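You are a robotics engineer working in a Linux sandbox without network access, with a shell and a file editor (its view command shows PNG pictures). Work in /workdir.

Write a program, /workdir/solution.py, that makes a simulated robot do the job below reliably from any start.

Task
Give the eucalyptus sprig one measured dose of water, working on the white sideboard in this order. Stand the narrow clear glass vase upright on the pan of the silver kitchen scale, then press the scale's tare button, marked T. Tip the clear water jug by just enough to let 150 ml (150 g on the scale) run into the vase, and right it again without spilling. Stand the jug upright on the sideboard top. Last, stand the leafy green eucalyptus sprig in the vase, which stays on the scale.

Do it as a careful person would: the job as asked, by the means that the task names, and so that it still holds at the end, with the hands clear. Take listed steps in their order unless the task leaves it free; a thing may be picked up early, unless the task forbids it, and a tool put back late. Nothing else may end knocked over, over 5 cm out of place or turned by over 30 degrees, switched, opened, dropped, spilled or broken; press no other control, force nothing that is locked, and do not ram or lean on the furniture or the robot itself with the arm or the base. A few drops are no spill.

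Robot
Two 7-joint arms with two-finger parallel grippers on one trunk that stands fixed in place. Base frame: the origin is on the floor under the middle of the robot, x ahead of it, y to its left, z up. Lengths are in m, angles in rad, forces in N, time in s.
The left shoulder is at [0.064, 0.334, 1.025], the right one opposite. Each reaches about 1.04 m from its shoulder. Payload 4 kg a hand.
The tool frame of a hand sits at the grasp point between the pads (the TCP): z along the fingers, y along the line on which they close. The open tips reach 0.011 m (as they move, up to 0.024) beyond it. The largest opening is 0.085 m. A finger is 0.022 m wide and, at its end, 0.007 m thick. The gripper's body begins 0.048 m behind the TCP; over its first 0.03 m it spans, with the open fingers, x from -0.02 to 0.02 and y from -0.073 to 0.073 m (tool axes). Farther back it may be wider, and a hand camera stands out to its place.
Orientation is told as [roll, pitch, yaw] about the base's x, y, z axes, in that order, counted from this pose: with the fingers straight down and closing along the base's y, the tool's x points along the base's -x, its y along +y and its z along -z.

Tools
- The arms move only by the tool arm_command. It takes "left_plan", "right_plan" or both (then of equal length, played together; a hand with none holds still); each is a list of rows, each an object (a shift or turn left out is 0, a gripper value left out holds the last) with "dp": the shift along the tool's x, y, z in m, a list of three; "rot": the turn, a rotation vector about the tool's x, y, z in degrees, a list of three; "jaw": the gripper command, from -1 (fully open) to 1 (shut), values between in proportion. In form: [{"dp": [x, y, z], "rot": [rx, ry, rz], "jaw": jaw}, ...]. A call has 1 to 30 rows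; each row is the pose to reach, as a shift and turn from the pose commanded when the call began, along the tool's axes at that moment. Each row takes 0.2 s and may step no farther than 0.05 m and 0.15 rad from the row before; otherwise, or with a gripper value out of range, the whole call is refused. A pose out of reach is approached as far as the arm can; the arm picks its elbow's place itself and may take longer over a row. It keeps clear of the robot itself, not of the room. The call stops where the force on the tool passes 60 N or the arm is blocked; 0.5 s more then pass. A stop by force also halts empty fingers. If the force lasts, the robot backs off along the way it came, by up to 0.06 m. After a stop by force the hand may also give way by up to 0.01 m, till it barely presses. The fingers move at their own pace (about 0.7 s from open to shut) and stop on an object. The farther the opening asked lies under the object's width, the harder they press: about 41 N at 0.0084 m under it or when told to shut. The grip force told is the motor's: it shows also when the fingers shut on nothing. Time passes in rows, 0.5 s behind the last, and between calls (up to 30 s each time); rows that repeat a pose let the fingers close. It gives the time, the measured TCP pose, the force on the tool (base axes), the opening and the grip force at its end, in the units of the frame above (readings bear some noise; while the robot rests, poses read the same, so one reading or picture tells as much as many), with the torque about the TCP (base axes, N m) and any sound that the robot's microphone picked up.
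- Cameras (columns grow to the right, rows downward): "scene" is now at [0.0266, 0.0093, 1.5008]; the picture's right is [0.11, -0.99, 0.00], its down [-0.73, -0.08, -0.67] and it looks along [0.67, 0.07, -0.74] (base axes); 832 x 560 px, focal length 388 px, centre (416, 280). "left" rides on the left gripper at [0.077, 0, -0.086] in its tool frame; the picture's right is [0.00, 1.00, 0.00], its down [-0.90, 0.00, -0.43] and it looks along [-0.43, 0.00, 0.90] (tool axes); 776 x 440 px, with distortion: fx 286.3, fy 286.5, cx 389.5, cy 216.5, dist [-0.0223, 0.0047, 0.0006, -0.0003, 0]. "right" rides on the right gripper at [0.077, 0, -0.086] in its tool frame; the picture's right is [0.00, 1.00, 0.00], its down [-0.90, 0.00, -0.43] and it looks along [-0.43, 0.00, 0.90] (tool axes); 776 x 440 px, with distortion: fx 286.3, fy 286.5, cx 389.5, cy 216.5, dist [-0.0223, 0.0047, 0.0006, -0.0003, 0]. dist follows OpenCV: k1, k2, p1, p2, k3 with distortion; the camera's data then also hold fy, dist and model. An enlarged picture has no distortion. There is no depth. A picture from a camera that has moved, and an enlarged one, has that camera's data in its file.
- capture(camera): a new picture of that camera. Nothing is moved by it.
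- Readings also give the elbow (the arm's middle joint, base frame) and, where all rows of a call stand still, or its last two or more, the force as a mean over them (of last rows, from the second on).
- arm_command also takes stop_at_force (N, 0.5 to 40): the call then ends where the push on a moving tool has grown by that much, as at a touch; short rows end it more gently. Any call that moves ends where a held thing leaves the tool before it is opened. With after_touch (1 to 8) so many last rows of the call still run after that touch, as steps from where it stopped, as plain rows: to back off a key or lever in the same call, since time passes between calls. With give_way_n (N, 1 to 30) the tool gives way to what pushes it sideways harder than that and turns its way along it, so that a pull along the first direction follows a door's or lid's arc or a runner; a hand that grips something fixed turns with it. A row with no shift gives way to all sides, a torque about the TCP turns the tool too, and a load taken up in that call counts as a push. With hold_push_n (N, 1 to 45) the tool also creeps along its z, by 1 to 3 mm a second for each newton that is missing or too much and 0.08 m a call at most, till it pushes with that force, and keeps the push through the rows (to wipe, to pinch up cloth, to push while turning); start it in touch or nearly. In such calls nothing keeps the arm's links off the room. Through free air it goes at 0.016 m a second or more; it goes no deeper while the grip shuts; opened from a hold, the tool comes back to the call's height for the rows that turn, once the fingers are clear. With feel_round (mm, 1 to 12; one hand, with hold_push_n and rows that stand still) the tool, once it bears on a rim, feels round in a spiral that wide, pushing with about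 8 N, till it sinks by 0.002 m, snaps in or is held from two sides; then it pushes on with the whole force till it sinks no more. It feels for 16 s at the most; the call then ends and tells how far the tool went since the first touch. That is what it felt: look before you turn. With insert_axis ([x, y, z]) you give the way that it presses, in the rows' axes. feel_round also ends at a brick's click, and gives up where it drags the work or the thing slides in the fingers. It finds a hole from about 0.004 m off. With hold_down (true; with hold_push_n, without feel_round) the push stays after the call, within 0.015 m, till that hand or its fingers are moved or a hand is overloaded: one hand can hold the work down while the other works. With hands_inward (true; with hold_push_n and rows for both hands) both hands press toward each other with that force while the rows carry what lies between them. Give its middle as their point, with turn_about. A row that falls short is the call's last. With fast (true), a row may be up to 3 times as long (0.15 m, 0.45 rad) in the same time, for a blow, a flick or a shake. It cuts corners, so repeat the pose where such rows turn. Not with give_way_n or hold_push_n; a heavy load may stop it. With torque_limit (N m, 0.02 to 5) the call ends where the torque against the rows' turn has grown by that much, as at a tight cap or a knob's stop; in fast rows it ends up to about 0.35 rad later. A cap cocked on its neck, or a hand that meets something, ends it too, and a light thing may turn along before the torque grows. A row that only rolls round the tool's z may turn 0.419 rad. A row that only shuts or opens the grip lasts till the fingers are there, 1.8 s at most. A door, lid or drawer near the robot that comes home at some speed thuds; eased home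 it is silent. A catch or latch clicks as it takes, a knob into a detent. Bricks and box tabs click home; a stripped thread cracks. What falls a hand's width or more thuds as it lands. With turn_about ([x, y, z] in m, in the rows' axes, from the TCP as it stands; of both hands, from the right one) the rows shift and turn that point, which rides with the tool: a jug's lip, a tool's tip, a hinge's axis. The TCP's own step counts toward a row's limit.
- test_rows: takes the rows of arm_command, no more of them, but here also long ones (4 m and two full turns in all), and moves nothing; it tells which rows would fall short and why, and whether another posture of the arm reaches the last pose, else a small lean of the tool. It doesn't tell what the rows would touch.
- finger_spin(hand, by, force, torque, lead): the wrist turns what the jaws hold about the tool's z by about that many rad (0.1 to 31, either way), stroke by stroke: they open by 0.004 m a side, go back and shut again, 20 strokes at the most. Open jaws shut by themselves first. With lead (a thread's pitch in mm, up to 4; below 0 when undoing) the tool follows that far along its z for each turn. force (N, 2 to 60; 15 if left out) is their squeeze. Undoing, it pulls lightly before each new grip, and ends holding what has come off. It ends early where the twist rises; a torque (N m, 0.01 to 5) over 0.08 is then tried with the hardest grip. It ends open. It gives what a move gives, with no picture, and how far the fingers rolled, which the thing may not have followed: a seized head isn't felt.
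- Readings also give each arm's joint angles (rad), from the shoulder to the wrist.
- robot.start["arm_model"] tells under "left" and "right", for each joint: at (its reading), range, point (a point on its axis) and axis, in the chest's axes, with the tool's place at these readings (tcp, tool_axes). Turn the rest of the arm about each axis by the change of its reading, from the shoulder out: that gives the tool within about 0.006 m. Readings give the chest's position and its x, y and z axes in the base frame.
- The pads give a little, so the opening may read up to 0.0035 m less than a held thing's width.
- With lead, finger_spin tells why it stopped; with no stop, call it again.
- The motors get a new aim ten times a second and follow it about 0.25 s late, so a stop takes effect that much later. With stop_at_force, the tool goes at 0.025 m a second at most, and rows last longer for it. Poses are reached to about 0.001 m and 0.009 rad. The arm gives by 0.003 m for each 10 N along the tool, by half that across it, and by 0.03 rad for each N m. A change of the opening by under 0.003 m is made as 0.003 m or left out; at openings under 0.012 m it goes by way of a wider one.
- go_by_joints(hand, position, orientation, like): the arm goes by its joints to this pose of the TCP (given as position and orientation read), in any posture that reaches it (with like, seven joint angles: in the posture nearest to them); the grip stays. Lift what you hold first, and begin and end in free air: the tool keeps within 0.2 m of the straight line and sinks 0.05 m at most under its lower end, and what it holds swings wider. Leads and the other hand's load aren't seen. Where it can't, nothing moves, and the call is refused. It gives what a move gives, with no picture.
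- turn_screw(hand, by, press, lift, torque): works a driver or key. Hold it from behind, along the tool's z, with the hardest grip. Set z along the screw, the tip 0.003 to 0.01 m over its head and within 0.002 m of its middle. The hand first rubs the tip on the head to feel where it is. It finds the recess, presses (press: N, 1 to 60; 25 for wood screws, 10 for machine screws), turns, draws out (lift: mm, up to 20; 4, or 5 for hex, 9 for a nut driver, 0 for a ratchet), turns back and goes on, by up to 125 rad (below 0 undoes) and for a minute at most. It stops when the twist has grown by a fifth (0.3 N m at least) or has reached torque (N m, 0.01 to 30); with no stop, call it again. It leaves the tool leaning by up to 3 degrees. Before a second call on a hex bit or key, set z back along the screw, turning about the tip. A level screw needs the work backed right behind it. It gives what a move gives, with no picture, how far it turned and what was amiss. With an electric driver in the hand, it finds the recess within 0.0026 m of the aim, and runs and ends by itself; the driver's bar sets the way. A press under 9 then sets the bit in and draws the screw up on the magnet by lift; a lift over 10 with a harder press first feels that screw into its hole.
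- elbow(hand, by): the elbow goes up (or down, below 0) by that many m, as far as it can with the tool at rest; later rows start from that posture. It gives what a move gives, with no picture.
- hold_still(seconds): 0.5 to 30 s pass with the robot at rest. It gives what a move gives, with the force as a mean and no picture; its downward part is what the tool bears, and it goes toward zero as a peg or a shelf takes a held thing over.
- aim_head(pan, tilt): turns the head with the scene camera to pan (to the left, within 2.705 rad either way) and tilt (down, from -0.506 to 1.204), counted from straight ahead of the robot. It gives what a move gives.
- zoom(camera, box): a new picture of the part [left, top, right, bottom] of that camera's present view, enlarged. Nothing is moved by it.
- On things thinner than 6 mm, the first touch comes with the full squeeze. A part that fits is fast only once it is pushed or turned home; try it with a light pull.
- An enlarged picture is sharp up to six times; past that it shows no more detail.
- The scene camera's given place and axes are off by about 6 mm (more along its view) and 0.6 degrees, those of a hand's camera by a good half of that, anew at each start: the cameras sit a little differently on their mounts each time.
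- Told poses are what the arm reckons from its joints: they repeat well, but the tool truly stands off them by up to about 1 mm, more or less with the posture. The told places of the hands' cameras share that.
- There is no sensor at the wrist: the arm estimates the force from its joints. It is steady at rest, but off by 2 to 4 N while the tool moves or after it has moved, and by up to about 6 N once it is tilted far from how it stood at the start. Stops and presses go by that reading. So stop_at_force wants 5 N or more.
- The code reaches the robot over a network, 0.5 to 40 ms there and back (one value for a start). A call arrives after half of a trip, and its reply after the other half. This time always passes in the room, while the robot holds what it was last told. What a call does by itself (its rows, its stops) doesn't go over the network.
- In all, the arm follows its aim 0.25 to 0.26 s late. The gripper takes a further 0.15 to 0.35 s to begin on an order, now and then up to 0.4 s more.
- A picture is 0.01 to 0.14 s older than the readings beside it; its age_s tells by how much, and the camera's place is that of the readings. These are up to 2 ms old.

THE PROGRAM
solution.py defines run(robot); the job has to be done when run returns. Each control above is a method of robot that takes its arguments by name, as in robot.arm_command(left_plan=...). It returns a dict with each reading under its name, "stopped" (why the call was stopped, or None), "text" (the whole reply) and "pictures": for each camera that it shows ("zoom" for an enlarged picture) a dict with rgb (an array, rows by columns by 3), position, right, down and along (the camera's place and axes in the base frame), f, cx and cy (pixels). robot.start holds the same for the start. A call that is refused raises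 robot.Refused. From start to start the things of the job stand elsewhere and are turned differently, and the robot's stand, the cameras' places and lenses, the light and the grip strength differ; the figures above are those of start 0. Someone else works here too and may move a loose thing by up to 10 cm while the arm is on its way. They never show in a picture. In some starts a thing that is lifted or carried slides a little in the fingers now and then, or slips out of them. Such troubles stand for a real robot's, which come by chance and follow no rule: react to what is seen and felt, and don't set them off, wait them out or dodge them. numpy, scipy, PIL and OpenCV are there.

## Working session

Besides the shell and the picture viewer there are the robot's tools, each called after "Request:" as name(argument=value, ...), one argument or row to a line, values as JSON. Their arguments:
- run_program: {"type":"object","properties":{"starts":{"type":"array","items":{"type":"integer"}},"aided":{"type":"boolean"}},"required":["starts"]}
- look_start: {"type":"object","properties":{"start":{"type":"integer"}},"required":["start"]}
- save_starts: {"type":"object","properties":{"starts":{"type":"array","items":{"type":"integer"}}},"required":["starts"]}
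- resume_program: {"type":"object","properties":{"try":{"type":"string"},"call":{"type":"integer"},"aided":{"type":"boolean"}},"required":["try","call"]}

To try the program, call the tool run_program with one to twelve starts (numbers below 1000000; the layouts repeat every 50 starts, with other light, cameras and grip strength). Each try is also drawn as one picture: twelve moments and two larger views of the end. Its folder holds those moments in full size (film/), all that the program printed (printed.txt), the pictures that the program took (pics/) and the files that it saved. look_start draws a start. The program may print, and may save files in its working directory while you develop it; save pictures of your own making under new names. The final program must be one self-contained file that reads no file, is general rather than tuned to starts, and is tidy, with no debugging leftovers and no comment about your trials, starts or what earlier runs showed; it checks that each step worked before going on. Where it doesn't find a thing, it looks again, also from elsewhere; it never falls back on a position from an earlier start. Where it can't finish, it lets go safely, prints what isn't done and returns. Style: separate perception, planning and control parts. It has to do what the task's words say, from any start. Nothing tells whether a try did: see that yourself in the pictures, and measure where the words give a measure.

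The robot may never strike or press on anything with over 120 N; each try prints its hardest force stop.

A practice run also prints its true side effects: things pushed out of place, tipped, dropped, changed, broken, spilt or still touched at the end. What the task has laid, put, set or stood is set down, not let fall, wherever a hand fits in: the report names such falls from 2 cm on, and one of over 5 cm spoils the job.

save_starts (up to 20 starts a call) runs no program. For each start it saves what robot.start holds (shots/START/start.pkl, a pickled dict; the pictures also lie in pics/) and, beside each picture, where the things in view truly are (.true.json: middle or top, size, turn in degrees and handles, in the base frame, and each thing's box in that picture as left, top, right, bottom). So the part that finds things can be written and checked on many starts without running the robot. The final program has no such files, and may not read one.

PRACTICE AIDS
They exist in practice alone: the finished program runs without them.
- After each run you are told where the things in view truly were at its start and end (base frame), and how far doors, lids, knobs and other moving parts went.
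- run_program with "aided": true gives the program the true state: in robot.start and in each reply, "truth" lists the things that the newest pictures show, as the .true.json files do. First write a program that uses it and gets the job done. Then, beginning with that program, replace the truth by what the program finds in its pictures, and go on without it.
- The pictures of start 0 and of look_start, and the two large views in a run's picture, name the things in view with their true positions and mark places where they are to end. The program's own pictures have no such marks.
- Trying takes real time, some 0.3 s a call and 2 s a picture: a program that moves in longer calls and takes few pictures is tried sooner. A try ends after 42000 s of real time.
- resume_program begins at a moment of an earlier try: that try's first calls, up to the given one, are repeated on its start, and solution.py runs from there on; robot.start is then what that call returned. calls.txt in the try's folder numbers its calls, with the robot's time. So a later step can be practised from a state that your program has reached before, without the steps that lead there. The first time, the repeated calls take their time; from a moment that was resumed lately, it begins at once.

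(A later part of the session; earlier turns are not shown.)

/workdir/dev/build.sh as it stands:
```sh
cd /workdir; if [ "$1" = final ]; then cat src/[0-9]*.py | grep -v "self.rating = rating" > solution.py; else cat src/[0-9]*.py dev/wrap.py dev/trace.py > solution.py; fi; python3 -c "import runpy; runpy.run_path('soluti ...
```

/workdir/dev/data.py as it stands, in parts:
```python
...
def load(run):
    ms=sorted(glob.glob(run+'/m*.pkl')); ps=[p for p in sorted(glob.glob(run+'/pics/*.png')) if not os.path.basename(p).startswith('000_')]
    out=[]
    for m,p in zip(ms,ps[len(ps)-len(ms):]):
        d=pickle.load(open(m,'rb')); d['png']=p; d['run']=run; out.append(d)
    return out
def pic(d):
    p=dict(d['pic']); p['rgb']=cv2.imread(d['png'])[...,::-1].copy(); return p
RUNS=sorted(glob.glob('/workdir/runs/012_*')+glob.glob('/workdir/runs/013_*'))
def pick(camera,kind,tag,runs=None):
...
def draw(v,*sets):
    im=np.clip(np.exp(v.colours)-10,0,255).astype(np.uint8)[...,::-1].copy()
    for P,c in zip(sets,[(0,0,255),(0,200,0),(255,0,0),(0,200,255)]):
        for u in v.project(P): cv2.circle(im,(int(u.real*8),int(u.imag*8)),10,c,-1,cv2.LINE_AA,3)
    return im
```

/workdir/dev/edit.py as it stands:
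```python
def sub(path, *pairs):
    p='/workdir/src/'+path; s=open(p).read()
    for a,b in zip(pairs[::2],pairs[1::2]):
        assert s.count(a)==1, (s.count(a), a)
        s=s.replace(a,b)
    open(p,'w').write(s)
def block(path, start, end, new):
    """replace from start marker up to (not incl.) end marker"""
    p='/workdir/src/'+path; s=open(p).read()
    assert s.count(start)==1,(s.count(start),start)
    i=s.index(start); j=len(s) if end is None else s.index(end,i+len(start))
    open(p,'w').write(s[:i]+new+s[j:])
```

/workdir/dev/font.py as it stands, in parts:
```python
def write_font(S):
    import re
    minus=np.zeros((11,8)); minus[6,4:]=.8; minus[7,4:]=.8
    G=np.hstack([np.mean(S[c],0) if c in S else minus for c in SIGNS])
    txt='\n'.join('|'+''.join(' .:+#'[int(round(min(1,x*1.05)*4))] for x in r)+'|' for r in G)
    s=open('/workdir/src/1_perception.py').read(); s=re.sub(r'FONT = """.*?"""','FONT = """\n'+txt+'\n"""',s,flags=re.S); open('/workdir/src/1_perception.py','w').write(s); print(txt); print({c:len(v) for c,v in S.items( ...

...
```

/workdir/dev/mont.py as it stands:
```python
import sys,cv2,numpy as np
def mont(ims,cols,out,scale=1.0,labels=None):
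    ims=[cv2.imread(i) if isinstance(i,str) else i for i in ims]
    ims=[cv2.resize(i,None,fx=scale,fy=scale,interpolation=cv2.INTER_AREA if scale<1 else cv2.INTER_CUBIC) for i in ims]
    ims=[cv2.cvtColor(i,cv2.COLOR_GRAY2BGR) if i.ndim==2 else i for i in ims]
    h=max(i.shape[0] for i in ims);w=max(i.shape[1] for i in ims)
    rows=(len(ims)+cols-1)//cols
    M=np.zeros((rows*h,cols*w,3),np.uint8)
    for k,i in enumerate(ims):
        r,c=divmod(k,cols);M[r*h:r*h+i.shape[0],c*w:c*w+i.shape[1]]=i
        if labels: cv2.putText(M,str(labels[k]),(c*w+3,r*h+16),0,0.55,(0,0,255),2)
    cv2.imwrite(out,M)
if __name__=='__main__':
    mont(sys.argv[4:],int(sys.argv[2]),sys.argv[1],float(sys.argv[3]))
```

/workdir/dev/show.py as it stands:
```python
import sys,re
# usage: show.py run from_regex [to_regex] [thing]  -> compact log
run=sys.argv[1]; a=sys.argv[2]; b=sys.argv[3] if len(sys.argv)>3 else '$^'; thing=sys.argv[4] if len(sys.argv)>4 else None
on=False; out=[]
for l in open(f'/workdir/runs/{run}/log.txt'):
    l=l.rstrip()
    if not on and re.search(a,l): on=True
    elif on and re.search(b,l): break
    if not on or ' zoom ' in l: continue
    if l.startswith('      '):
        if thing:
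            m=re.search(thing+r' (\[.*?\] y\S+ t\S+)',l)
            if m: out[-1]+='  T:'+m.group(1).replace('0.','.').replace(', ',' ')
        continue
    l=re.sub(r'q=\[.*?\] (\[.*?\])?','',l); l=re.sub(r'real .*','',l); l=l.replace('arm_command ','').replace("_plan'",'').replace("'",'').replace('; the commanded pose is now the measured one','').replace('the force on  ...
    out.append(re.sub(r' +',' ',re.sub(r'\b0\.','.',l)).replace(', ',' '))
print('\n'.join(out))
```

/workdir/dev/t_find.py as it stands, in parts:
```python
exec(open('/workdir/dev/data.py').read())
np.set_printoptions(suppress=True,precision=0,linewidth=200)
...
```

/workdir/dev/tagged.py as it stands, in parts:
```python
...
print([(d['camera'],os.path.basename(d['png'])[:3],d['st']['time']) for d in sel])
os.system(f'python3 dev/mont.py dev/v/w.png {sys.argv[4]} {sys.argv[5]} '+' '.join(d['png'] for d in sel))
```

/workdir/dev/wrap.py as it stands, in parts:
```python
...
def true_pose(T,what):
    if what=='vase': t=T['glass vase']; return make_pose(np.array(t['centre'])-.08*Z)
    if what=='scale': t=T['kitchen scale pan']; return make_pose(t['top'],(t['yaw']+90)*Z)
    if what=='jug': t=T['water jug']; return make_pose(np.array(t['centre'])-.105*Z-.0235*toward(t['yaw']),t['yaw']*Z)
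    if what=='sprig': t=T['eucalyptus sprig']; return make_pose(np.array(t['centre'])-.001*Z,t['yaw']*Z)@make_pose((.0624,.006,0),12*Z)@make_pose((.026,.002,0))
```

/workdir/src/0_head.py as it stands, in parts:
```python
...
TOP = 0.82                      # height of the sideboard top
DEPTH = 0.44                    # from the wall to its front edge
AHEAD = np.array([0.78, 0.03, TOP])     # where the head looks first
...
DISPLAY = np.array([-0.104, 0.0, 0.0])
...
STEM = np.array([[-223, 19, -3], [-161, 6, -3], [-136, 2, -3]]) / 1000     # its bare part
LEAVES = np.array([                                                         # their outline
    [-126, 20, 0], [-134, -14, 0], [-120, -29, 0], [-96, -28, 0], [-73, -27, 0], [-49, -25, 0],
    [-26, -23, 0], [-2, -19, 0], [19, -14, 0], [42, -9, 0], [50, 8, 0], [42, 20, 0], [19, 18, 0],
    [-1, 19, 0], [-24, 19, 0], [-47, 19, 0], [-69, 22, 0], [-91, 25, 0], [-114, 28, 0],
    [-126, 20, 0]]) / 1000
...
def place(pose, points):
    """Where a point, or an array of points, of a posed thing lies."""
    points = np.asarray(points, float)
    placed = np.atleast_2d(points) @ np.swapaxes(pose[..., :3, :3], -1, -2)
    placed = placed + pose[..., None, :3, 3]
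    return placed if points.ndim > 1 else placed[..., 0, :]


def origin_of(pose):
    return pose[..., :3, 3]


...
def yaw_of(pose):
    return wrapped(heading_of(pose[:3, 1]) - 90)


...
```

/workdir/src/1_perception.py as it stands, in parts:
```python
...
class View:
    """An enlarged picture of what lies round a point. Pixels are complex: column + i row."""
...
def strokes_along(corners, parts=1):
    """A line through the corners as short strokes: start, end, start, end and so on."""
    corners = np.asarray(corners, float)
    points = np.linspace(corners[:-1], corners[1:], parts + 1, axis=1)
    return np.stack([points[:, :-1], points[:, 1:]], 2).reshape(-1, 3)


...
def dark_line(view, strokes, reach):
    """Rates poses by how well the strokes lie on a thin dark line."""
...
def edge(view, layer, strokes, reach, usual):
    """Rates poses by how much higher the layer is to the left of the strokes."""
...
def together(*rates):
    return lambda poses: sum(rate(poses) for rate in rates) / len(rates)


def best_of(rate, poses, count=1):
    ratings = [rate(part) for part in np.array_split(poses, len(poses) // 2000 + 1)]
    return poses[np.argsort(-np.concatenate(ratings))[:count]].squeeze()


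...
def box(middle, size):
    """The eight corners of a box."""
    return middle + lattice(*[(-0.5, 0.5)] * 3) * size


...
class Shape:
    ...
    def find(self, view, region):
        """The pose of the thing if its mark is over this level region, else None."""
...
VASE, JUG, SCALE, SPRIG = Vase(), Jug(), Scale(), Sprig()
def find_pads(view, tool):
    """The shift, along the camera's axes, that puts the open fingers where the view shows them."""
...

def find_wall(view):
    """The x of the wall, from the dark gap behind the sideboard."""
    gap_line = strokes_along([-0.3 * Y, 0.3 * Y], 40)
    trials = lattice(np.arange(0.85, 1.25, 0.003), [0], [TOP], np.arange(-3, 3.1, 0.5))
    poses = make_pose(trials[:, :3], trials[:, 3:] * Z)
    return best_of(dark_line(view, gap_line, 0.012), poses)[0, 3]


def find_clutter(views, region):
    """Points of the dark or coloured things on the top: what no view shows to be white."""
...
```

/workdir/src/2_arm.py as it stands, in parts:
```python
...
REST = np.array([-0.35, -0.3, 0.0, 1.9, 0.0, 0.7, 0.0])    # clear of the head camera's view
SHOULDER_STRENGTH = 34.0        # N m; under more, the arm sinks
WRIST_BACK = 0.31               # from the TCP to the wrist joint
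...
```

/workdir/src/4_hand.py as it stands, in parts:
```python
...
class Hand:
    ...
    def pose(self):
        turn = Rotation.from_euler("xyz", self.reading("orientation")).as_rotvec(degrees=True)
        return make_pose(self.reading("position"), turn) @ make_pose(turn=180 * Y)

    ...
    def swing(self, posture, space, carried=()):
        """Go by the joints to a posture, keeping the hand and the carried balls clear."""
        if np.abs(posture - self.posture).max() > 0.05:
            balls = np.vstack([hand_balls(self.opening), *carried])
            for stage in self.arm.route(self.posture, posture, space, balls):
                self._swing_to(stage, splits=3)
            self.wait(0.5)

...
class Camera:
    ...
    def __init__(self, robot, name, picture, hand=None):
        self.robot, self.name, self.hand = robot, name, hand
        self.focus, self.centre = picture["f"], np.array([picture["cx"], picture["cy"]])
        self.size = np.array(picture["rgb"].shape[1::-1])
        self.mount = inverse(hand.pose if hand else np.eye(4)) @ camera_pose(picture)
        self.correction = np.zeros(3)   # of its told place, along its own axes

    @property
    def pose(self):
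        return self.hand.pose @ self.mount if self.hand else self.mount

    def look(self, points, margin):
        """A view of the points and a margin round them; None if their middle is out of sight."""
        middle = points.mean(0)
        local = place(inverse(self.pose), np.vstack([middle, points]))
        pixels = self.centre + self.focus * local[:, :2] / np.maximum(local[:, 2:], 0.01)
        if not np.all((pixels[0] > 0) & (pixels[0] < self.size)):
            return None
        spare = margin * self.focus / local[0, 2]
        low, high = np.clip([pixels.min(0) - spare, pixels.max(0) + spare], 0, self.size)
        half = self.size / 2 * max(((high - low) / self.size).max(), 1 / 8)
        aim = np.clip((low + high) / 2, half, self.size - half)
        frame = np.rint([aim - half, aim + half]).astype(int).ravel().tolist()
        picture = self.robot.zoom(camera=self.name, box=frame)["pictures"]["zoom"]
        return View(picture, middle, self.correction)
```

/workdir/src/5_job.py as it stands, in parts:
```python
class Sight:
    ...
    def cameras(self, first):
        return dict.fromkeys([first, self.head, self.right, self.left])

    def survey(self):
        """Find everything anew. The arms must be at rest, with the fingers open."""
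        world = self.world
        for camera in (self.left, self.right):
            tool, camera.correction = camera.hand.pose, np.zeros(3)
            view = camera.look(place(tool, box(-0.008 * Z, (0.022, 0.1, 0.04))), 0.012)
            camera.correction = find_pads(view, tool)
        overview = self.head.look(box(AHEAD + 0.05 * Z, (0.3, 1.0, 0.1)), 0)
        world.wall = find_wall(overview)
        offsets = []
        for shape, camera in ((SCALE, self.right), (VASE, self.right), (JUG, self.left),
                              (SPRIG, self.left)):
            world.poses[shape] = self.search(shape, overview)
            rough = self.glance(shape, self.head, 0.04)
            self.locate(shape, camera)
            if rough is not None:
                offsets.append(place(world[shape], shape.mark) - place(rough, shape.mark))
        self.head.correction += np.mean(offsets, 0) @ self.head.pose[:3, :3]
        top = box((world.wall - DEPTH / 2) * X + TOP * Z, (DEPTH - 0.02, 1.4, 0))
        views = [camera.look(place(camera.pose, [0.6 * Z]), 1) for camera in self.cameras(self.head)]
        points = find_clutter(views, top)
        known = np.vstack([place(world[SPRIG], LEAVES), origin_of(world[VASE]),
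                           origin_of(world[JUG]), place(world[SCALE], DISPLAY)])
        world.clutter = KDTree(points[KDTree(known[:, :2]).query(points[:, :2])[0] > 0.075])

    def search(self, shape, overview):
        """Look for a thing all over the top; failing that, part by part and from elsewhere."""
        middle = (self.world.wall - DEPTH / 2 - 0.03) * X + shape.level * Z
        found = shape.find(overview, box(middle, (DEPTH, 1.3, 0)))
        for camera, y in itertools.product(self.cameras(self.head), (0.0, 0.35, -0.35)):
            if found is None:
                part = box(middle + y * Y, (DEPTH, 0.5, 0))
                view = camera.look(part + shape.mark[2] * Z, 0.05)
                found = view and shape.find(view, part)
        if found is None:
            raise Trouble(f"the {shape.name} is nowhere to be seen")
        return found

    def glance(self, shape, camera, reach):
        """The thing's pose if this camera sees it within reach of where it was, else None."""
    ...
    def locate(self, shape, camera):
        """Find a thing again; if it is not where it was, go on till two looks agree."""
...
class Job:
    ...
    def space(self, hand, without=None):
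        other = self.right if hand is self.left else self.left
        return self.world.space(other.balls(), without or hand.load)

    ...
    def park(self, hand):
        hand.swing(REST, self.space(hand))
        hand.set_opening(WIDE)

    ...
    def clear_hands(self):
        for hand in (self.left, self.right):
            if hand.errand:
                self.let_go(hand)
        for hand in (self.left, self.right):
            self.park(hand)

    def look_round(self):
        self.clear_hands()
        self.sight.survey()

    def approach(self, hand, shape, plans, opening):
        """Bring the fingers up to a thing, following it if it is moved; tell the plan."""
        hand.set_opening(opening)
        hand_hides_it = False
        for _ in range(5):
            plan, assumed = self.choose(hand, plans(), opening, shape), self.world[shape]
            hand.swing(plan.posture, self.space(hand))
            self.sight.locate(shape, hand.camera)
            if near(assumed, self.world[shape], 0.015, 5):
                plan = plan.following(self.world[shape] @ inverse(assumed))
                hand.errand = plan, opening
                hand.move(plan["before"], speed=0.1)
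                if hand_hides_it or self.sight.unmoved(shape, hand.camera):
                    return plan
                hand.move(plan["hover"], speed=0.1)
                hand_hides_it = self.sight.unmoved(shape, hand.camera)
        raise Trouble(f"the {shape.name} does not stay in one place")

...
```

```bash
cd /workdir && python3 - <<'E'
import pickle,glob,os
for s in sorted(map(int,os.listdir('shots'))):
  if s>29 or s in(14,28):
    d=pickle.load(open(f'shots/{s}/start.pkl','rb')); print(s,[round(d['pictures'][c]['rgb'].mean()) for c in ('scene','left','right')],d['left_elbow'] if s%50==14 else '',end='; ')
E
```

```text
14 [253, 132, 130] [0.1171, 0.3041, 1.4409]; 28 [140, 166, 160] ; 56 [157, 172, 130] ; 59 [152, 183, 170] ; 60 [168, 166, 167] ; 64 [165, 167, 144] [0.108, 0.3081, 1.4419]; 66 [149, 164, 150] ; 72 [138, 152, 138] ; 74 [169, 169, 165] ; 78 [161, 155, 154] ; 79 [162, 196, 147] ; 114 [181, 151, 165] [0.117, 0.302, 1.441]; 116 [158, 156, 153] ; 122 [164, 166, 165] ; 124 [171, 178, 160] ; 128 [179, 159, 162] ; 129 [173, 159, 161] ; 164 [170, 164, 162] [0.1288, 0.3052, 1.439]; 178 [174, 165, 143] ; 214 [171, 150, 141] [0.1129, 0.3051, 1.4422]; 228 [176, 156, 166] ; 264 [173, 159, 139] [0.1192, 0.2909, 1.4401]; 
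```

```bash
cd /workdir && cat > /tmp/e.py <<'E'
exec(open('/workdir/dev/edit.py').read())
sub('2_arm.py','SHOULDER_STRENGTH = 34.0 ','''LOOKOUT = np.array([0.25, *REST[1:]])                      # the same, swung inward
SHOULDER_STRENGTH = 34.0 ''')
sub('4_hand.py','''        self.correction = np.zeros(3)   # of its told place, along its own axes
''','''        self.correction = np.zeros(3)   # of its told place, along its own axes
        self.dazzled = np.median(picture["rgb"]) > 250
''','''        if not np.all((pixels[0] > 0) & (pixels[0] < self.size)):''','''        if self.dazzled or not np.all((pixels[0] > 0) & (pixels[0] < self.size)):''',
'''        return View(picture, middle, self.correction)
''','''        return View(picture, middle, self.correction)

    def look_wide(self):
        return self.look(place(self.pose, [0.6 * Z]), 1)
''')
sub('1_perception.py','def find_wall(view):','def find_wall(views):','''    return best_of(dark_line(view, gap_line, 0.012), poses)[0, 3]''','''    return best_of(together(*(dark_line(view, gap_line, 0.012) for view in views)), poses)[0, 3]''')
block('5_job.py','    def survey(self):','        for camera, y in itertools','''    def survey(self, other_views):
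        """Find everything anew. The arms must be at rest, with the fingers open."""
        world = self.world
        for camera in (self.left, self.right):
            tool, camera.correction = camera.hand.pose, np.zeros(3)
            view = camera.look(place(tool, box(-0.008 * Z, (0.022, 0.1, 0.04))), 0.012)
            if view:
                camera.correction = find_pads(view, tool)
        views = [camera.look_wide() for camera in self.cameras(self.head)] + other_views
        views = [view for view in views if view]
        overview = self.head.look(box(AHEAD + 0.05 * Z, (0.3, 1.0, 0.1)), 0)
        world.wall = find_wall([overview] if overview else views)
        self.find_things(overview)
        top = box((world.wall - DEPTH / 2) * X + TOP * Z, (DEPTH - 0.02, 1.4, 0))
        points = find_clutter(views, top)
        known = np.vstack([place(world[SPRIG], LEAVES), origin_of(world[VASE]),
                           origin_of(world[JUG]), place(world[SCALE], DISPLAY)])
        world.clutter = KDTree(points[KDTree(known[:, :2]).query(points[:, :2])[0] > 0.075])

    def find_things(self, overview):
        """Find the things of the job, and set the head's camera right by those of the hands."""
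        offsets = []
        for shape, camera in ((SCALE, self.right), (VASE, self.right), (JUG, self.left),
                              (SPRIG, self.left)):
            self.world.poses[shape] = self.search(shape, overview)
            rough = self.glance(shape, self.head, 0.04)
            self.locate(shape, camera)
            if rough is not None:
                offsets.append(place(self.world[shape], shape.mark) - place(rough, shape.mark))
        if offsets:
            self.head.correction += np.mean(offsets, 0) @ self.head.pose[:3, :3]

    def search(self, shape, overview):
        """Look for a thing all over the top; failing that, part by part and from elsewhere."""
        middle = (self.world.wall - DEPTH / 2 - 0.03) * X + shape.level * Z
        found = overview and shape.find(overview, box(middle, (DEPTH, 1.3, 0)))
''')
block('5_job.py','    def look_round(self):','    def approach(self','''    def look_round(self):
        """Find everything anew. To make up for a dazzled camera, the hands look from two places."""
        self.clear_hands()
        views = []
        if any(camera.dazzled for camera in self.sight.cameras(self.sight.head)):
            for hand in (self.left, self.right):
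                hand.swing(LOOKOUT, self.space(hand))
                views.append(hand.camera.look_wide())
                self.park(hand)
        self.sight.survey(views)

''')
E
python3 /tmp/e.py && sh dev/build.sh
```

```text
1701 solution.py
```

Request:
run_program(
  starts=[14,15,16,17,18,19],
  aided=true,
)

```text
start 14: the program ran to its end; ended at 168 s after 191 calls; force stops 0; side effects: none; picture: runs/028_start14/film.png
truly, at the start (base frame, m): glass vase middle [0.646, -0.205, 0.9], turned -59.0 degrees; kitchen scale pan top [0.728, 0.017, 0.838], turned -90.0 degrees; kitchen scale tare button middle [0.624, -0.038, 0.839], slid to -0.0 (shut 0.0, open 0.002); water jug middle [0.783, 0.241, 0.925], turned -81.0 degrees; sideboard top top [0.762, -0.15, 0.82], turned -90.0 degrees; eucalyptus sprig middle [0.622, 0.395, 0.828], turned 79.0 degrees
truly, at the end (base frame, m): glass vase middle [0.714, 0.024, 0.918], turned -45.0 degrees; kitchen scale pan top [0.728, 0.017, 0.838], turned -90.0 degrees; kitchen scale tare button middle [0.624, -0.038, 0.839], slid to -0.0 (shut 0.0, open 0.002); water jug middle [0.783, 0.241, 0.925], turned -81.0 degrees; sideboard top top [0.762, -0.15, 0.82], turned -90.0 degrees; eucalyptus sprig middle [0.622, 0.395, 0.828], turned 79.0 degrees; press wheel middle [0.75, -0.505, 1.114], turned to 0.0 degrees (shut 0.0, open 2400.0); press platen middle [0.75, -0.5, 0.925], slid to 0.0 (shut 0.0, open 0.06)
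truly, parts that move: kitchen scale tare button slides from 0 (shut) to 2 (open) mm: -0 at the start, -0 to -0 on the way, -0 at the end; press wheel turns from 0 (shut) to 2400 (open) degrees: 0 at the start, 0 to 0 on the way, 0 at the end; press platen slides from 0 (shut) to 60 (open) mm: 0 at the start, 0 to 0 on the way, 0 at the end; top sideboard drawer slides from 0 (shut) to 328 (open) mm: 0 at the start, 0 to 0 on the way, 0 at the end
Trouble: the sprig is nowhere to be seen
Trouble: the sprig is nowhere to be seen
Trouble: the vase is nowhere to be seen
Trouble: the vase is nowhere to be seen
Trouble: the vase is nowhere to be seen
The vase holds 0 g of water.
Not done: find the things; stand the vase on the scale; press the tare button; pour 150 g of water; stand the jug on the sideboard; stand the sprig in the vase.

start 15: the program ran to its end; ended at 470 s after 555 calls; force stops 0; side effects: none; picture: runs/028_start15/film.png
truly, at the start (base frame, m): glass vase middle [0.704, -0.276, 0.9], turned 55.0 degrees; kitchen scale pan top [0.81, -0.08, 0.838], turned -90.0 degrees; kitchen scale tare button middle [0.706, -0.135, 0.839], slid to -0.0 (shut 0.0, open 0.002); water jug middle [0.786, 0.213, 0.925], turned 129.0 degrees; sideboard top top [0.812, -0.2, 0.82], turned -90.0 degrees; eucalyptus sprig middle [0.767, 0.393, 0.828], turned -7.0 degrees
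truly, at the end (base frame, m): glass vase middle [0.795, -0.073, 0.918], turned 55.0 degrees; kitchen scale pan top [0.81, -0.08, 0.838], turned -90.0 degrees; kitchen scale tare button middle [0.706, -0.135, 0.839], slid to -0.0 (shut 0.0, open 0.002); water jug middle [0.785, 0.217, 0.925], turned 117.0 degrees; sideboard top top [0.812, -0.2, 0.82], turned -90.0 degrees; eucalyptus sprig middle [0.766, 0.394, 0.828], turned -4.0 degrees; press wheel middle [0.8, -0.555, 1.114], turned to 0.0 degrees (shut 0.0, open 2400.0)
truly, parts that move: kitchen scale tare button slides from 0 (shut) to 2 (open) mm: -0 at the start, -0 to 1.4 on the way, -0 at the end; press wheel turns from 0 (shut) to 2400 (open) degrees: 0 at the start, 0 to 0 on the way, 0 at the end; press platen slides from 0 (shut) to 60 (open) mm: 0 at the start, 0 to 0 on the way, 0 at the end; top sideboard drawer slides from 0 (shut) to 328 (open) mm: 0 at the start, 0 to 0 on the way, 0 at the end; dial turns from 0 (shut) to 355 (open) degrees: 0 at the start, 0 to 0 on the way, 0 at the end
Trouble: the fingers missed the sprig
Trouble: the fingers missed the sprig
Trouble: the fingers missed the sprig
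Trouble: the fingers missed the sprig
Trouble: the fingers missed the sprig
The vase holds 152 g of water.
Not done: stand the sprig in the vase.

start 16: the program ran to its end; ended at 331 s after 353 calls; force stops 0; side effects: none; picture: runs/028_start16/film.png
truly, at the start (base frame, m): glass vase middle [0.678, -0.29, 0.9], turned 146.0 degrees; kitchen scale pan top [0.823, -0.08, 0.838], turned -90.0 degrees; kitchen scale tare button middle [0.719, -0.135, 0.839], slid to -0.0 (shut 0.0, open 0.002); water jug middle [0.73, 0.127, 0.925], turned -101.0 degrees; sideboard top top [0.812, -0.2, 0.82], turned -90.0 degrees; eucalyptus sprig middle [0.802, 0.371, 0.828], turned 149.0 degrees
truly, at the end (base frame, m): glass vase middle [0.808, -0.076, 0.918], turned 166.0 degrees; kitchen scale pan top [0.823, -0.08, 0.838], turned -90.0 degrees; kitchen scale tare button middle [0.719, -0.135, 0.839], slid to -0.0 (shut 0.0, open 0.002); water jug middle [0.735, 0.177, 0.925], turned 76.0 degrees; sideboard top top [0.812, -0.2, 0.82], turned -90.0 degrees; eucalyptus sprig middle [0.79, -0.069, 0.981], turned -138.0 degrees; press wheel middle [0.8, -0.555, 1.114], turned to 0.0 degrees (shut 0.0, open 2400.0)
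truly, parts that move: kitchen scale tare button slides from 0 (shut) to 2 (open) mm: -0 at the start, -0 to 1.5 on the way, -0 at the end; press wheel turns from 0 (shut) to 2400 (open) degrees: 0 at the start, 0 to 0 on the way, 0 at the end; press platen slides from 0 (shut) to 60 (open) mm: 0 at the start, 0 to 0 on the way, 0 at the end; top sideboard drawer slides from 0 (shut) to 328 (open) mm: 0 at the start, 0 to 0 on the way, 0 at the end; dial turns from 0 (shut) to 355 (open) degrees: 0 at the start, 0 to 0 on the way, 0 at the end
The vase holds 153 g of water.
The job is done.

start 17: the program ran to its end; ended at 322 s after 336 calls; force stops 0; side effects: none; picture: runs/028_start17/film.png
truly, at the start (base frame, m): glass vase middle [0.777, -0.213, 0.9], turned 99.0 degrees; kitchen scale pan top [0.828, -0.022, 0.838], turned -90.0 degrees; kitchen scale tare button middle [0.724, -0.077, 0.839], slid to -0.0 (shut 0.0, open 0.002); water jug middle [0.912, 0.167, 0.925], turned 165.0 degrees; eucalyptus sprig middle [0.766, 0.341, 0.828], turned 12.0 degrees
truly, at the end (base frame, m): glass vase middle [0.818, -0.012, 0.918], turned 98.0 degrees; kitchen scale pan top [0.828, -0.022, 0.838], turned -90.0 degrees; kitchen scale tare button middle [0.724, -0.077, 0.839], slid to -0.0 (shut 0.0, open 0.002); water jug middle [0.748, 0.176, 0.925], turned 113.0 degrees; sideboard top top [0.862, -0.2, 0.82], turned -90.0 degrees; eucalyptus sprig middle [0.815, -0.009, 0.987], turned -91.0 degrees; press wheel middle [0.85, -0.555, 1.114], turned to 0.0 degrees (shut 0.0, open 2400.0)
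truly, parts that move: kitchen scale tare button slides from 0 (shut) to 2 (open) mm: -0 at the start, -0 to 1.5 on the way, -0 at the end; press wheel turns from 0 (shut) to 2400 (open) degrees: 0 at the start, 0 to 0 on the way, 0 at the end; press platen slides from 0 (shut) to 60 (open) mm: 0 at the start, 0 to 0 on the way, 0 at the end; top sideboard drawer slides from 0 (shut) to 328 (open) mm: 0 at the start, 0 to 0 on the way, 0 at the end; dial turns from 0 (shut) to 355 (open) degrees: 0 at the start, 0 to 0 on the way, 0 at the end
The vase holds 151 g of water.
The job is done.

start 18: the program ran to its end; ended at 543 s after 589 calls; force stops 0; side effects: none; picture: runs/028_start18/film.png
truly, at the start (base frame, m): glass vase middle [0.629, -0.264, 0.9], turned 106.0 degrees; kitchen scale pan top [0.778, -0.062, 0.838], turned -90.0 degrees; kitchen scale tare button middle [0.674, -0.117, 0.839], slid to -0.0 (shut 0.0, open 0.002); water jug middle [0.733, 0.25, 0.925], turned 149.0 degrees; sideboard top top [0.812, -0.15, 0.82], turned -90.0 degrees; eucalyptus sprig middle [0.755, 0.427, 0.828], turned 176.0 degrees
truly, at the end (base frame, m): glass vase middle [0.764, -0.053, 0.918], turned 109.0 degrees; kitchen scale pan top [0.778, -0.062, 0.838], turned -90.0 degrees; kitchen scale tare button middle [0.674, -0.117, 0.839], slid to -0.0 (shut 0.0, open 0.002); water jug middle [0.756, 0.268, 0.925], turned 84.0 degrees; sideboard top top [0.812, -0.15, 0.82], turned -90.0 degrees; eucalyptus sprig middle [0.756, 0.423, 0.828], turned 178.0 degrees; press wheel middle [0.8, -0.505, 1.114], turned to 0.0 degrees (shut 0.0, open 2400.0); press platen middle [0.8, -0.5, 0.925], slid to 0.0 (shut 0.0, open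 0.06)
truly, parts that move: kitchen scale tare button slides from 0 (shut) to 2 (open) mm: -0 at the start, -0 to 1.5 on the way, -0 at the end; press wheel turns from 0 (shut) to 2400 (open) degrees: 0 at the start, 0 to 0 on the way, 0 at the end; press platen slides from 0 (shut) to 60 (open) mm: 0 at the start, 0 to 0 on the way, 0 at the end; top sideboard drawer slides from 0 (shut) to 328 (open) mm: 0 at the start, 0 to 0 on the way, 0 at the end; dial turns from 0 (shut) to 355 (open) degrees: 0 at the start, 0 to 0 on the way, 0 at the end; left sideboard door turns from 0 (shut) to 108 (open) degrees: 0 at the start, 0 to 0 on the way, 0 at the end
Trouble: the fingers missed the sprig
Trouble: the fingers missed the sprig
Trouble: the fingers missed the sprig
Trouble: the fingers missed the sprig
Trouble: the fingers missed the sprig
The vase holds 149 g of water.
Not done: stand the sprig in the vase.

start 19: the program ran to its end; ended at 345 s after 450 calls; force stops 0; side effects: none; picture: runs/028_start19/film.png
truly, at the start (base frame, m): glass vase middle [0.766, -0.313, 0.9], turned 50.0 degrees; kitchen scale pan top [0.822, -0.13, 0.838], turned -90.0 degrees; water jug middle [0.82, 0.09, 0.925], turned 180.0 degrees; sideboard top top [0.812, -0.25, 0.82], turned -90.0 degrees; eucalyptus sprig middle [0.73, 0.3, 0.828], turned 94.0 degrees
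truly, at the end (base frame, m): glass vase middle [0.808, -0.124, 0.918], turned 51.0 degrees; kitchen scale pan top [0.822, -0.13, 0.838], turned -90.0 degrees; kitchen scale tare button middle [0.718, -0.185, 0.839], slid to -0.0 (shut 0.0, open 0.002); water jug middle [0.713, 0.085, 0.925], turned 97.0 degrees; sideboard top top [0.812, -0.25, 0.82], turned -90.0 degrees; eucalyptus sprig middle [0.791, -0.113, 0.984], turned -162.0 degrees; press wheel middle [0.8, -0.605, 1.114], turned to 0.0 degrees (shut 0.0, open 2400.0)
truly, parts that move: press wheel turns from 0 (shut) to 2400 (open) degrees: 0 at the start, 0 to 0 on the way, 0 at the end; kitchen scale tare button slides from 0 (shut) to 2 (open) mm: -0 at the start, -0 to 0.7 on the way, -0 at the end; press platen slides from 0 (shut) to 60 (open) mm: 0 at the start, 0 to 0 on the way, 0 at the end; top sideboard drawer slides from 0 (shut) to 328 (open) mm: 0 at the start, 0 to 0 on the way, 0 at the end; dial turns from 0 (shut) to 355 (open) degrees: 0 at the start, 0 to 0 on the way, 0 at the end
Trouble: the sprig is not to be seen where it was
Trouble: the sprig is not to be seen where it was
Trouble: the sprig is not to be seen where it was
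The vase holds 147 g of water.
The job is done.
```

```bash
cd /workdir && for r in 15 18; do python3 dev/show.py 028_start$r '## stand_sprig' '## look_round' sprig | tail -n +10| head -16 | cut -c1-190;  grep -B2 '!! stand_sprig' runs/028_start$r/log.txt | grep -o 'w=.*F=' ; done; echo; grep -E 'glance sprig|^!!' runs/028_start19/log.txt | cut -c1-90 | head -50
```

```text
 > weight 152 t=231.7
324 t=233.1 {left: 1} p=[.6675 .2525 1.0831] w=.064 g=.1 F=[3.2 -.7 -.8]   T:[.767 .393 .828] y-7.0 t0
 > plan ([grip lifted] 2.4 [.14 1.01 .84 .65 -.77 1.35 .26])
325 t=236.5 go_by_joints {hand: left} p=[.9409 .4016 1.2978] w=.064 g=.1 F=[5.1 -2.8 -2.1]   T:[.767 .393 .828] y-7.0 t0
326 t=241.3 go_by_joints {hand: left} p=[.8108 .3939 .9691] w=.064 g=.0 F=[.0 -.1 .8]   T:[.767 .393 .828] y-7.0 t0
327 t=242.4 hold_still {seconds: .5} p=[.811 .3935 .9692] w=.064 g=.1 F=[.0 -.2 .7]   T:[.767 .393 .828] y-7.0 t0
 > glance sprig left .03 [854 395 827] y4 t0.0 r=.56
329 t=244.4 {left: 6} p=[.8348 .3934 .8944] w=.064 g=.1 F=[.0 2.0 .5]   T:[.767 .393 .828] y-7.0 t0
 > glance sprig left .02 None r=.32
 > glance sprig scene .02 [856 395 827] y5 t0.0 r=.55
332 t=247.9 {left: 13 stop_at_force: 10} p=[.8499 .395 .8457] w=.064 g=.0 F=[-.4 1.4 -1.0]   T:[.767 .393 .828] y-7.0 t0
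333 t=253.5 {left: 1} p=[.8499 .3951 .8457] w=.0376 g=5.2 F=[-.4 1.3 -1.0]   T:[.767 .393 .828] y-6.0 t0
!! stand_sprig: Trouble(the fingers missed the sprig)
w=0.0376 g=5.2 F=
w=0.0376 g=4.9 F=
w=0.0376 g=4.6 F=
w=0.0376 g=5.0 F=
w=0.0376 g=5.0 F=
 > weight 149 t=244.2
356 t=245.4 {left: 1} p=[.6675 .3663 1.0826] w=.0639 g=.0 F=[1.1 -1.7 1.6]   T:[.755 .427 .828] y176.0 t0
 > plan ([grip lifted] .9 [.07 .84 .58 .87 2.72 -1.52 .23])
357 t=249.4 go_by_joints {hand: left} p=[.6795 .5894 .9593] w=.0639 g=.0 F=[1.5 -.8 4.0]   T:[.755 .427 .828] y176.0 t0
358 t=252.8 go_by_joints {hand: left} p=[.6713 .4217 .9735] w=.0639 g=.1 F=[-2.1 1.1 .7]   T:[.755 .427 .828] y176.0 t0
359 t=253.8 hold_still {seconds: .5} p=[.6712 .4219 .9732] w=.0639 g=.2 F=[-2.1 1.1 .8]   T:[.755 .427 .828] y176.0 t0
 > glance sprig left .03 [668 420 827] y-172 t0.0 r=.56
 > glance sprig left .03 [669 419 827] y-172 t0.0 r=.56
362 t=256.3 {left: 6} p=[.6694 .4194 .8941] w=.0639 g=.0 F=[-1.8 .6 3.1]   T:[.755 .427 .828] y176.0 t0
 > glance sprig left .02 [668 420 827] y-172 t0.0 r=.53
364 t=259.6 {left: 13 stop_at_force: 10} p=[.6697 .4196 .8436] w=.0639 g=.1 F=[-.5 .5 2.9]   T:[.755 .427 .828] y176.0 t0
365 t=265.1 {left: 1} p=[.6696 .4197 .8435] w=.0372 g=5.3 F=[-.6 .6 2.8]   T:[.755 .427 .828] y177.0 t0
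!! stand_sprig: Trouble(the fingers missed the sprig)
w=0.0372 g=5.3 F=
w=0.0372 g=4.6 F=
w=0.0372 g=4.4 F=
w=0.0372 g=4.6 F=
w=0.0372 g=4.4 F=

  > glance sprig scene 0.04 [715, 402, 827] y105 t0.0 r=0.53
  > glance sprig left 0.03 [710, 386, 827] y105 t0.0 r=0.54
  > glance sprig left 0.03 [718, 373, 827] y104 t0.0 r=0.47
  > glance sprig left 0.03 [711, 384, 827] y105 t0.0 r=0.54
  > glance sprig left 0.03 [720, 368, 827] y103 t0.0 r=0.46
  > glance sprig left 0.03 [710, 386, 827] y105 t0.0 r=0.54
  > glance sprig left 0.03 [718, 373, 827] y104 t0.0 r=0.47
!! survey: Trouble('the sprig is not to be seen where it was')
  > glance sprig scene 0.04 [715, 402, 827] y105 t0.0 r=0.54
  > glance sprig left 0.03 [710, 386, 827] y105 t0.0 r=0.54
  > glance sprig left 0.03 [718, 373, 827] y104 t0.0 r=0.46
  > glance sprig left 0.03 [711, 384, 827] y105 t0.0 r=0.54
  > glance sprig left 0.03 [710, 386, 827] y105 t0.0 r=0.54
  > glance sprig scene 0.04 [711, 393, 827] y105 t0.0 r=0.54
  > glance sprig left 0.03 [710, 385, 827] y105 t0.0 r=0.54
  > glance sprig left 0.03 [718, 373, 827] y104 t0.0 r=0.47
  > glance sprig left 0.03 [719, 369, 827] y104 t0.0 r=0.46
  > glance sprig left 0.03 [718, 373, 827] y104 t0.0 r=0.47
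  > glance sprig left 0.03 [711, 384, 827] y105 t0.0 r=0.54
  > glance sprig left 0.03 [720, 368, 827] y103 t0.0 r=0.46
!! survey: Trouble('the sprig is not to be seen where it was')
  > glance sprig scene 0.04 [710, 392, 827] y105 t0.0 r=0.54
  > glance sprig left 0.03 [710, 385, 827] y105 t0.0 r=0.54
  > glance sprig left 0.03 [719, 372, 827] y104 t0.0 r=0.46
  > glance sprig left 0.03 [718, 376, 827] y104 t0.0 r=0.49
  > glance sprig left 0.03 [711, 385, 827] y105 t0.0 r=0.54
  > glance sprig left 0.03 [719, 372, 827] y104 t0.0 r=0.46
  > glance sprig left 0.03 [717, 378, 827] y104 t0.0 r=0.50
!! survey: Trouble('the sprig is not to be seen where it was')
  > glance sprig scene 0.04 [710, 392, 827] y106 t0.0 r=0.54
  > glance sprig left 0.03 [710, 385, 827] y105 t0.0 r=0.54
  > glance sprig left 0.03 [719, 372, 827] y104 t0.0 r=0.46
  > glance sprig left 0.03 [718, 375, 827] y105 t0.0 r=0.49
  > glance sprig scene 0.04 [711, 387, 827] y106 t0.0 r=0.54
  > glance sprig left 0.03 [710, 385, 827] y105 t0.0 r=0.54
  > glance sprig scene 0.02 None r=0.11
  > glance sprig right 0.02 [716, 372, 827] y103 t0.0 r=0.41
  > glance sprig left 0.02 None r=0.29
  > glance sprig scene 0.03 None r=0.12
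  > glance sprig scene 0.14 None r=0.11
  > glance sprig right 0.03 [716, 376, 827] y103 t0.0 r=0.42
  > glance sprig right 0.03 [716, 375, 827] y103 t0.0 r=0.42
  > glance sprig left 0.03 [708, 394, 827] y106 t0.0 r=0.52
  > glance sprig left 0.03 [711, 387, 827] y106 t0.0 r=0.55
  > glance sprig left 0.03 [710, 388, 827] y106 t0.0 r=0.55
  > glance sprig left 0.02 [710, 387, 827] y106 t0.0 r=0.48
```

```bash
cd /workdir && for r in runs/02[568]_*; do echo -n "$r: "; awk '/## stand_sprig/{f=1} f' $r/log.txt | grep -E "arm_command \{'left|go_by_joints \{'hand': 'left" | grep -oE 'w=0.0[34][0-9]* g=[0-9.]*' | head -6 | tr '\n' ' '; echo -n ' jug:';  awk '/## let_water/{f=1} f' $r/log.txt | grep -oE ' g=[0-9.]*' | head -1; done; grep -E '^  >|^!!|^##' runs/028_start14/log.txt | cut -c1-100 | head -40
```

```text
runs/025_start0: w=0.0368 g=17.2 w=0.0368 g=17.6 w=0.0368 g=17.4 w=0.0368 g=17.2 w=0.0368 g=17.5 w=0.0368 g=17.5  jug: g=41.5
runs/025_start2: w=0.0372 g=17.4 w=0.0372 g=17.4 w=0.0372 g=17.6 w=0.0372 g=17.0 w=0.0372 g=17.3 w=0.0372 g=17.3  jug: g=38.4
runs/025_start4: w=0.0367 g=18.6 w=0.0367 g=19.0 w=0.0367 g=19.4 w=0.0367 g=19.2 w=0.0367 g=19.1 w=0.0367 g=18.5  jug: g=38.5
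runs/025_start5: w=0.0371 g=17.6 w=0.0371 g=18.0 w=0.0371 g=17.9 w=0.0371 g=18.1 w=0.0371 g=17.8 w=0.0371 g=17.7  jug: g=37.2
runs/025_start6:  jug: g=33.9
runs/025_start7: w=0.0372 g=18.0 w=0.0368 g=17.0 w=0.0368 g=16.5 w=0.0372 g=16.7 w=0.0372 g=17.0 w=0.0372 g=17.3  jug: g=39.9
runs/026_start10: w=0.0367 g=16.9 w=0.0367 g=17.0 w=0.0367 g=17.0 w=0.0367 g=16.8 w=0.0367 g=16.4 w=0.0367 g=17.0  jug: g=29.9
runs/026_start11: w=0.0412 g=35.4 w=0.0412 g=35.7 w=0.0412 g=35.3 w=0.0412 g=35.1 w=0.0412 g=35.6 w=0.0412 g=35.7  jug: g=37.0
runs/026_start12: w=0.0371 g=17.6 w=0.0371 g=18.4 w=0.0371 g=17.9 w=0.0371 g=18.0 w=0.0371 g=18.0 w=0.0371 g=17.8  jug: g=24.7
runs/026_start13: w=0.0372 g=17.5 w=0.0372 g=18.0 w=0.0372 g=17.7 w=0.0372 g=17.5 w=0.0372 g=17.4 w=0.0372 g=17.5  jug: g=25.6
runs/026_start14:  jug:runs/026_start6: w=0.0375 g=18.2 w=0.0375 g=18.2 w=0.0375 g=18.3 w=0.0375 g=18.3 w=0.0375 g=18.1 w=0.0375 g=18.9  jug: g=34.0
runs/026_start8: w=0.0372 g=16.0 w=0.0372 g=15.4 w=0.0372 g=15.9 w=0.0372 g=15.6 w=0.0372 g=15.4 w=0.0372 g=15.9  jug: g=26.9
runs/026_start9: w=0.0367 g=17.0 w=0.0367 g=16.6 w=0.0373 g=18.3 w=0.0373 g=18.8 w=0.0373 g=18.4 w=0.0373 g=18.8  jug: g=31.7
runs/028_start14:  jug:runs/028_start15: w=0.0376 g=5.2 w=0.0376 g=4.9 w=0.0376 g=4.6 w=0.0376 g=5.0 w=0.0376 g=5.0  jug: g=22.1
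runs/028_start16: w=0.0372 g=17.8 w=0.0372 g=18.5 w=0.0372 g=17.8 w=0.0372 g=18.6 w=0.0372 g=18.4 w=0.0372 g=17.0  jug: g=41.0
runs/028_start17: w=0.0367 g=15.6 w=0.0367 g=20.7 w=0.0367 g=20.6 w=0.0367 g=20.2 w=0.0367 g=20.1 w=0.0367 g=19.8  jug: g=43.2
runs/028_start18: w=0.0372 g=5.3 w=0.0372 g=4.6 w=0.0372 g=4.4 w=0.0372 g=4.6 w=0.0372 g=4.4  jug: g=21.1
runs/028_start19: w=0.0371 g=17.6 w=0.0371 g=17.5 w=0.0371 g=18.0 w=0.0371 g=17.6 w=0.0371 g=17.3 w=0.0371 g=17.8  jug: g=38.2
## look_round call 2
  > glance scale scene 0.04 None r=0.56
  > glance scale right 0.03 [727, 14, 838] y-0 t0.0 r=0.53
  > glance vase scene 0.04 None r=0.67
  > glance vase right 0.03 [647, -204, 820] y0 t0.0 r=0.76
  > glance jug scene 0.04 None r=0.62
  > glance jug left 0.03 [777, 264, 820] y-80 t0.0 r=0.75
!! survey: Trouble('the sprig is nowhere to be seen')
## look_round call 36
  > glance scale scene 0.04 None r=0.57
  > glance scale right 0.03 [727, 13, 838] y-0 t0.0 r=0.53
  > glance vase scene 0.04 None r=0.67
  > glance vase right 0.03 [647, -204, 820] y0 t0.0 r=0.76
  > glance jug scene 0.04 None r=0.61
  > glance jug left 0.03 [777, 264, 820] y-80 t0.0 r=0.75
!! survey: Trouble('the sprig is nowhere to be seen')
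## look_round call 65
  > glance scale scene 0.04 None r=0.56
  > glance scale right 0.03 [727, 15, 838] y-0 t0.0 r=0.53
  > glance vase scene 0.04 None r=0.67
  > glance vase right 0.03 [647, -204, 820] y0 t0.0 r=0.76
  > glance jug scene 0.04 None r=0.62
  > glance jug left 0.03 [777, 264, 820] y-80 t0.0 r=0.75
  > glance sprig scene 0.04 None r=0.40
  > glance sprig left 0.03 [628, 482, 827] y91 t0.0 r=0.41
  > survey wall 0.985 [0. 0. 0.] [ 4.1  1.  -0.4] [ 2.2 -0.8 -2.3]
## stand_vase call 95
  > plan (['down', 'clear'], 1.3, [0.86, 0.43, 0.04, 2.15, -1.5, -0.99, 0.63])
  > glance vase right 0.03 None r=0.11
  > glance vase right 0.14 [725, -186, 820] y0 t0.0 r=0.49
  > glance vase right 0.03 [726, -186, 820] y0 t0.0 r=0.61
  > plan (['down', 'clear'], 0.5, [0.73, 0.54, 0.01, 1.93, -1.48, -0.92, 0.76])
  > glance vase right 0.03 [724, -186, 820] y0 t0.0 r=0.62
  > glance vase right 0.02 [724, -186, 820] y0 t0.0 r=0.54
  > glance scale scene 0.02 None r=0.53
  > glance scale right 0.02 None r=0.53
  > glance scale left 0.02 None r=0.46
  > glance scale scene 0.03 None r=0.46
  > glance scale scene 0.14 None r=0.46
  > glance scale right 0.03 None r=0.46
```

```bash
cd /workdir && cat dev/t_find.py; cat > /tmp/a.py <<'E'
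exec(open('/workdir/dev/data.py').read())
ims=[]
for run,cor in (('028_start14',(.0041,.001,-.0004)),('028_start19',(0,0,0))):
    ds=[d for d in load('/workdir/runs/'+run) if d['camera']=='left' and d['tag']=='sprig']
    for d in ds[:1]:
        T=true_pose(d['truth'],'sprig'); v=View(pic(d),place(T,SPRIG.mark),cor)
        p=SPRIG.find(v,box(place(T,SPRIG.mark),(.06,.06,0))); print(origin_of(T),yaw_of(T),SPRIG.rating)
        p=p if p is not None else T
        o=strokes_along(LEAVES,2); r=.004
        print([f(p[None]).round(2) for f in (edge(v,v.green,o,r,.08),edge(v,-v.light,o,r,.4),dark_line(v,strokes_along(STEM,5),1.5*r))])
        ims.append(draw(v,place(p,LEAVES),place(p,STEM)))
ds=[d for d in load('/workdir/runs/028_start14') if d['kind']=='zoom' and d['pic']['f']<330][:4]
ims+=[cv2.imread(d['png']) for d in ds]
ims=[cv2.resize(i,(620,352)) for i in ims]
cv2.imwrite('dev/v/w.png',np.vstack([np.hstack(ims[i:i+2]) for i in range(0,len(ims)-1,2)]))
E
python3 /tmp/a.py
```

```text
exec(open('/workdir/dev/data.py').read())
np.set_printoptions(suppress=True,precision=0,linewidth=200)
def test(shape,cam,kind,tag,size):
    R=[]; t=time.time(); N=[]
    for d in pick(cam,kind,tag):
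        T=true_pose(d['truth'],shape.name); lv={'scale':PAN,'sprig':SPRIG_LEVEL}.get(shape.name,TOP)
        c=np.array([.78,.05,lv]) if size>.5 else np.array([*(T[:2,3]+(.011,-.007)),lv])
        v=view(d,c+shape.mark); b=shape.find(v,box(c,(min(size,.56),size,0)))
        R.append([*(origin_of(b)-origin_of(T))[:2]*1000,wrapped(heading_of(b[:3,0])-yaw_of(T)) if shape is not VASE else 0,shape.rating*100*np.sign(b[2,2])] if b is not None else [999,999,0,shape.rating*100])
        if size>.5:
            p=pic(d); m=np.zeros(p['rgb'].shape[:2],np.uint8); u=v.project(place(T,box(shape.bounds.mean(0),np.ptp(shape.bounds,axis=0)+.04))); cv2.fillConvexPoly(m,cv2.convexHull(np.c_[u.real,u.imag].astype(np.int32)),1)
            p['rgb']=cv2.inpaint(p['rgb'],m,3,cv2.INPAINT_TELEA); shape.find(View(p,c+shape.mark),box(c,(.56,size,0))); N.append(shape.rating*100)
    print(shape.name,cam,kind,tag,'%.2fs'%((time.time()-t)/len(R))); print(np.array(R).T)
    if N: print('absent',np.array(N))
for s in (VASE,JUG,SCALE,SPRIG):
    if s.name not in sys.argv: continue
    test(s,'scene','zoom','wide',1.1)
    test(s,'right' if s in(VASE,SCALE) else 'left','zoom',s.name,.08)
    test(s,'right' if s in(VASE,SCALE) else 'left','capture',s.name,.26)
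[0.62556326 0.48335953 0.827     ] 91.0 0.41492537
[array([0.49], dtype=float32), array([0.33], dtype=float32), array([0.41], dtype=float32)]
[0.71057272 0.38627099 0.827     ] 106.0 0.5442167
[array([0.46], dtype=float32), array([0.39], dtype=float32), array([0.69], dtype=float32)]
```

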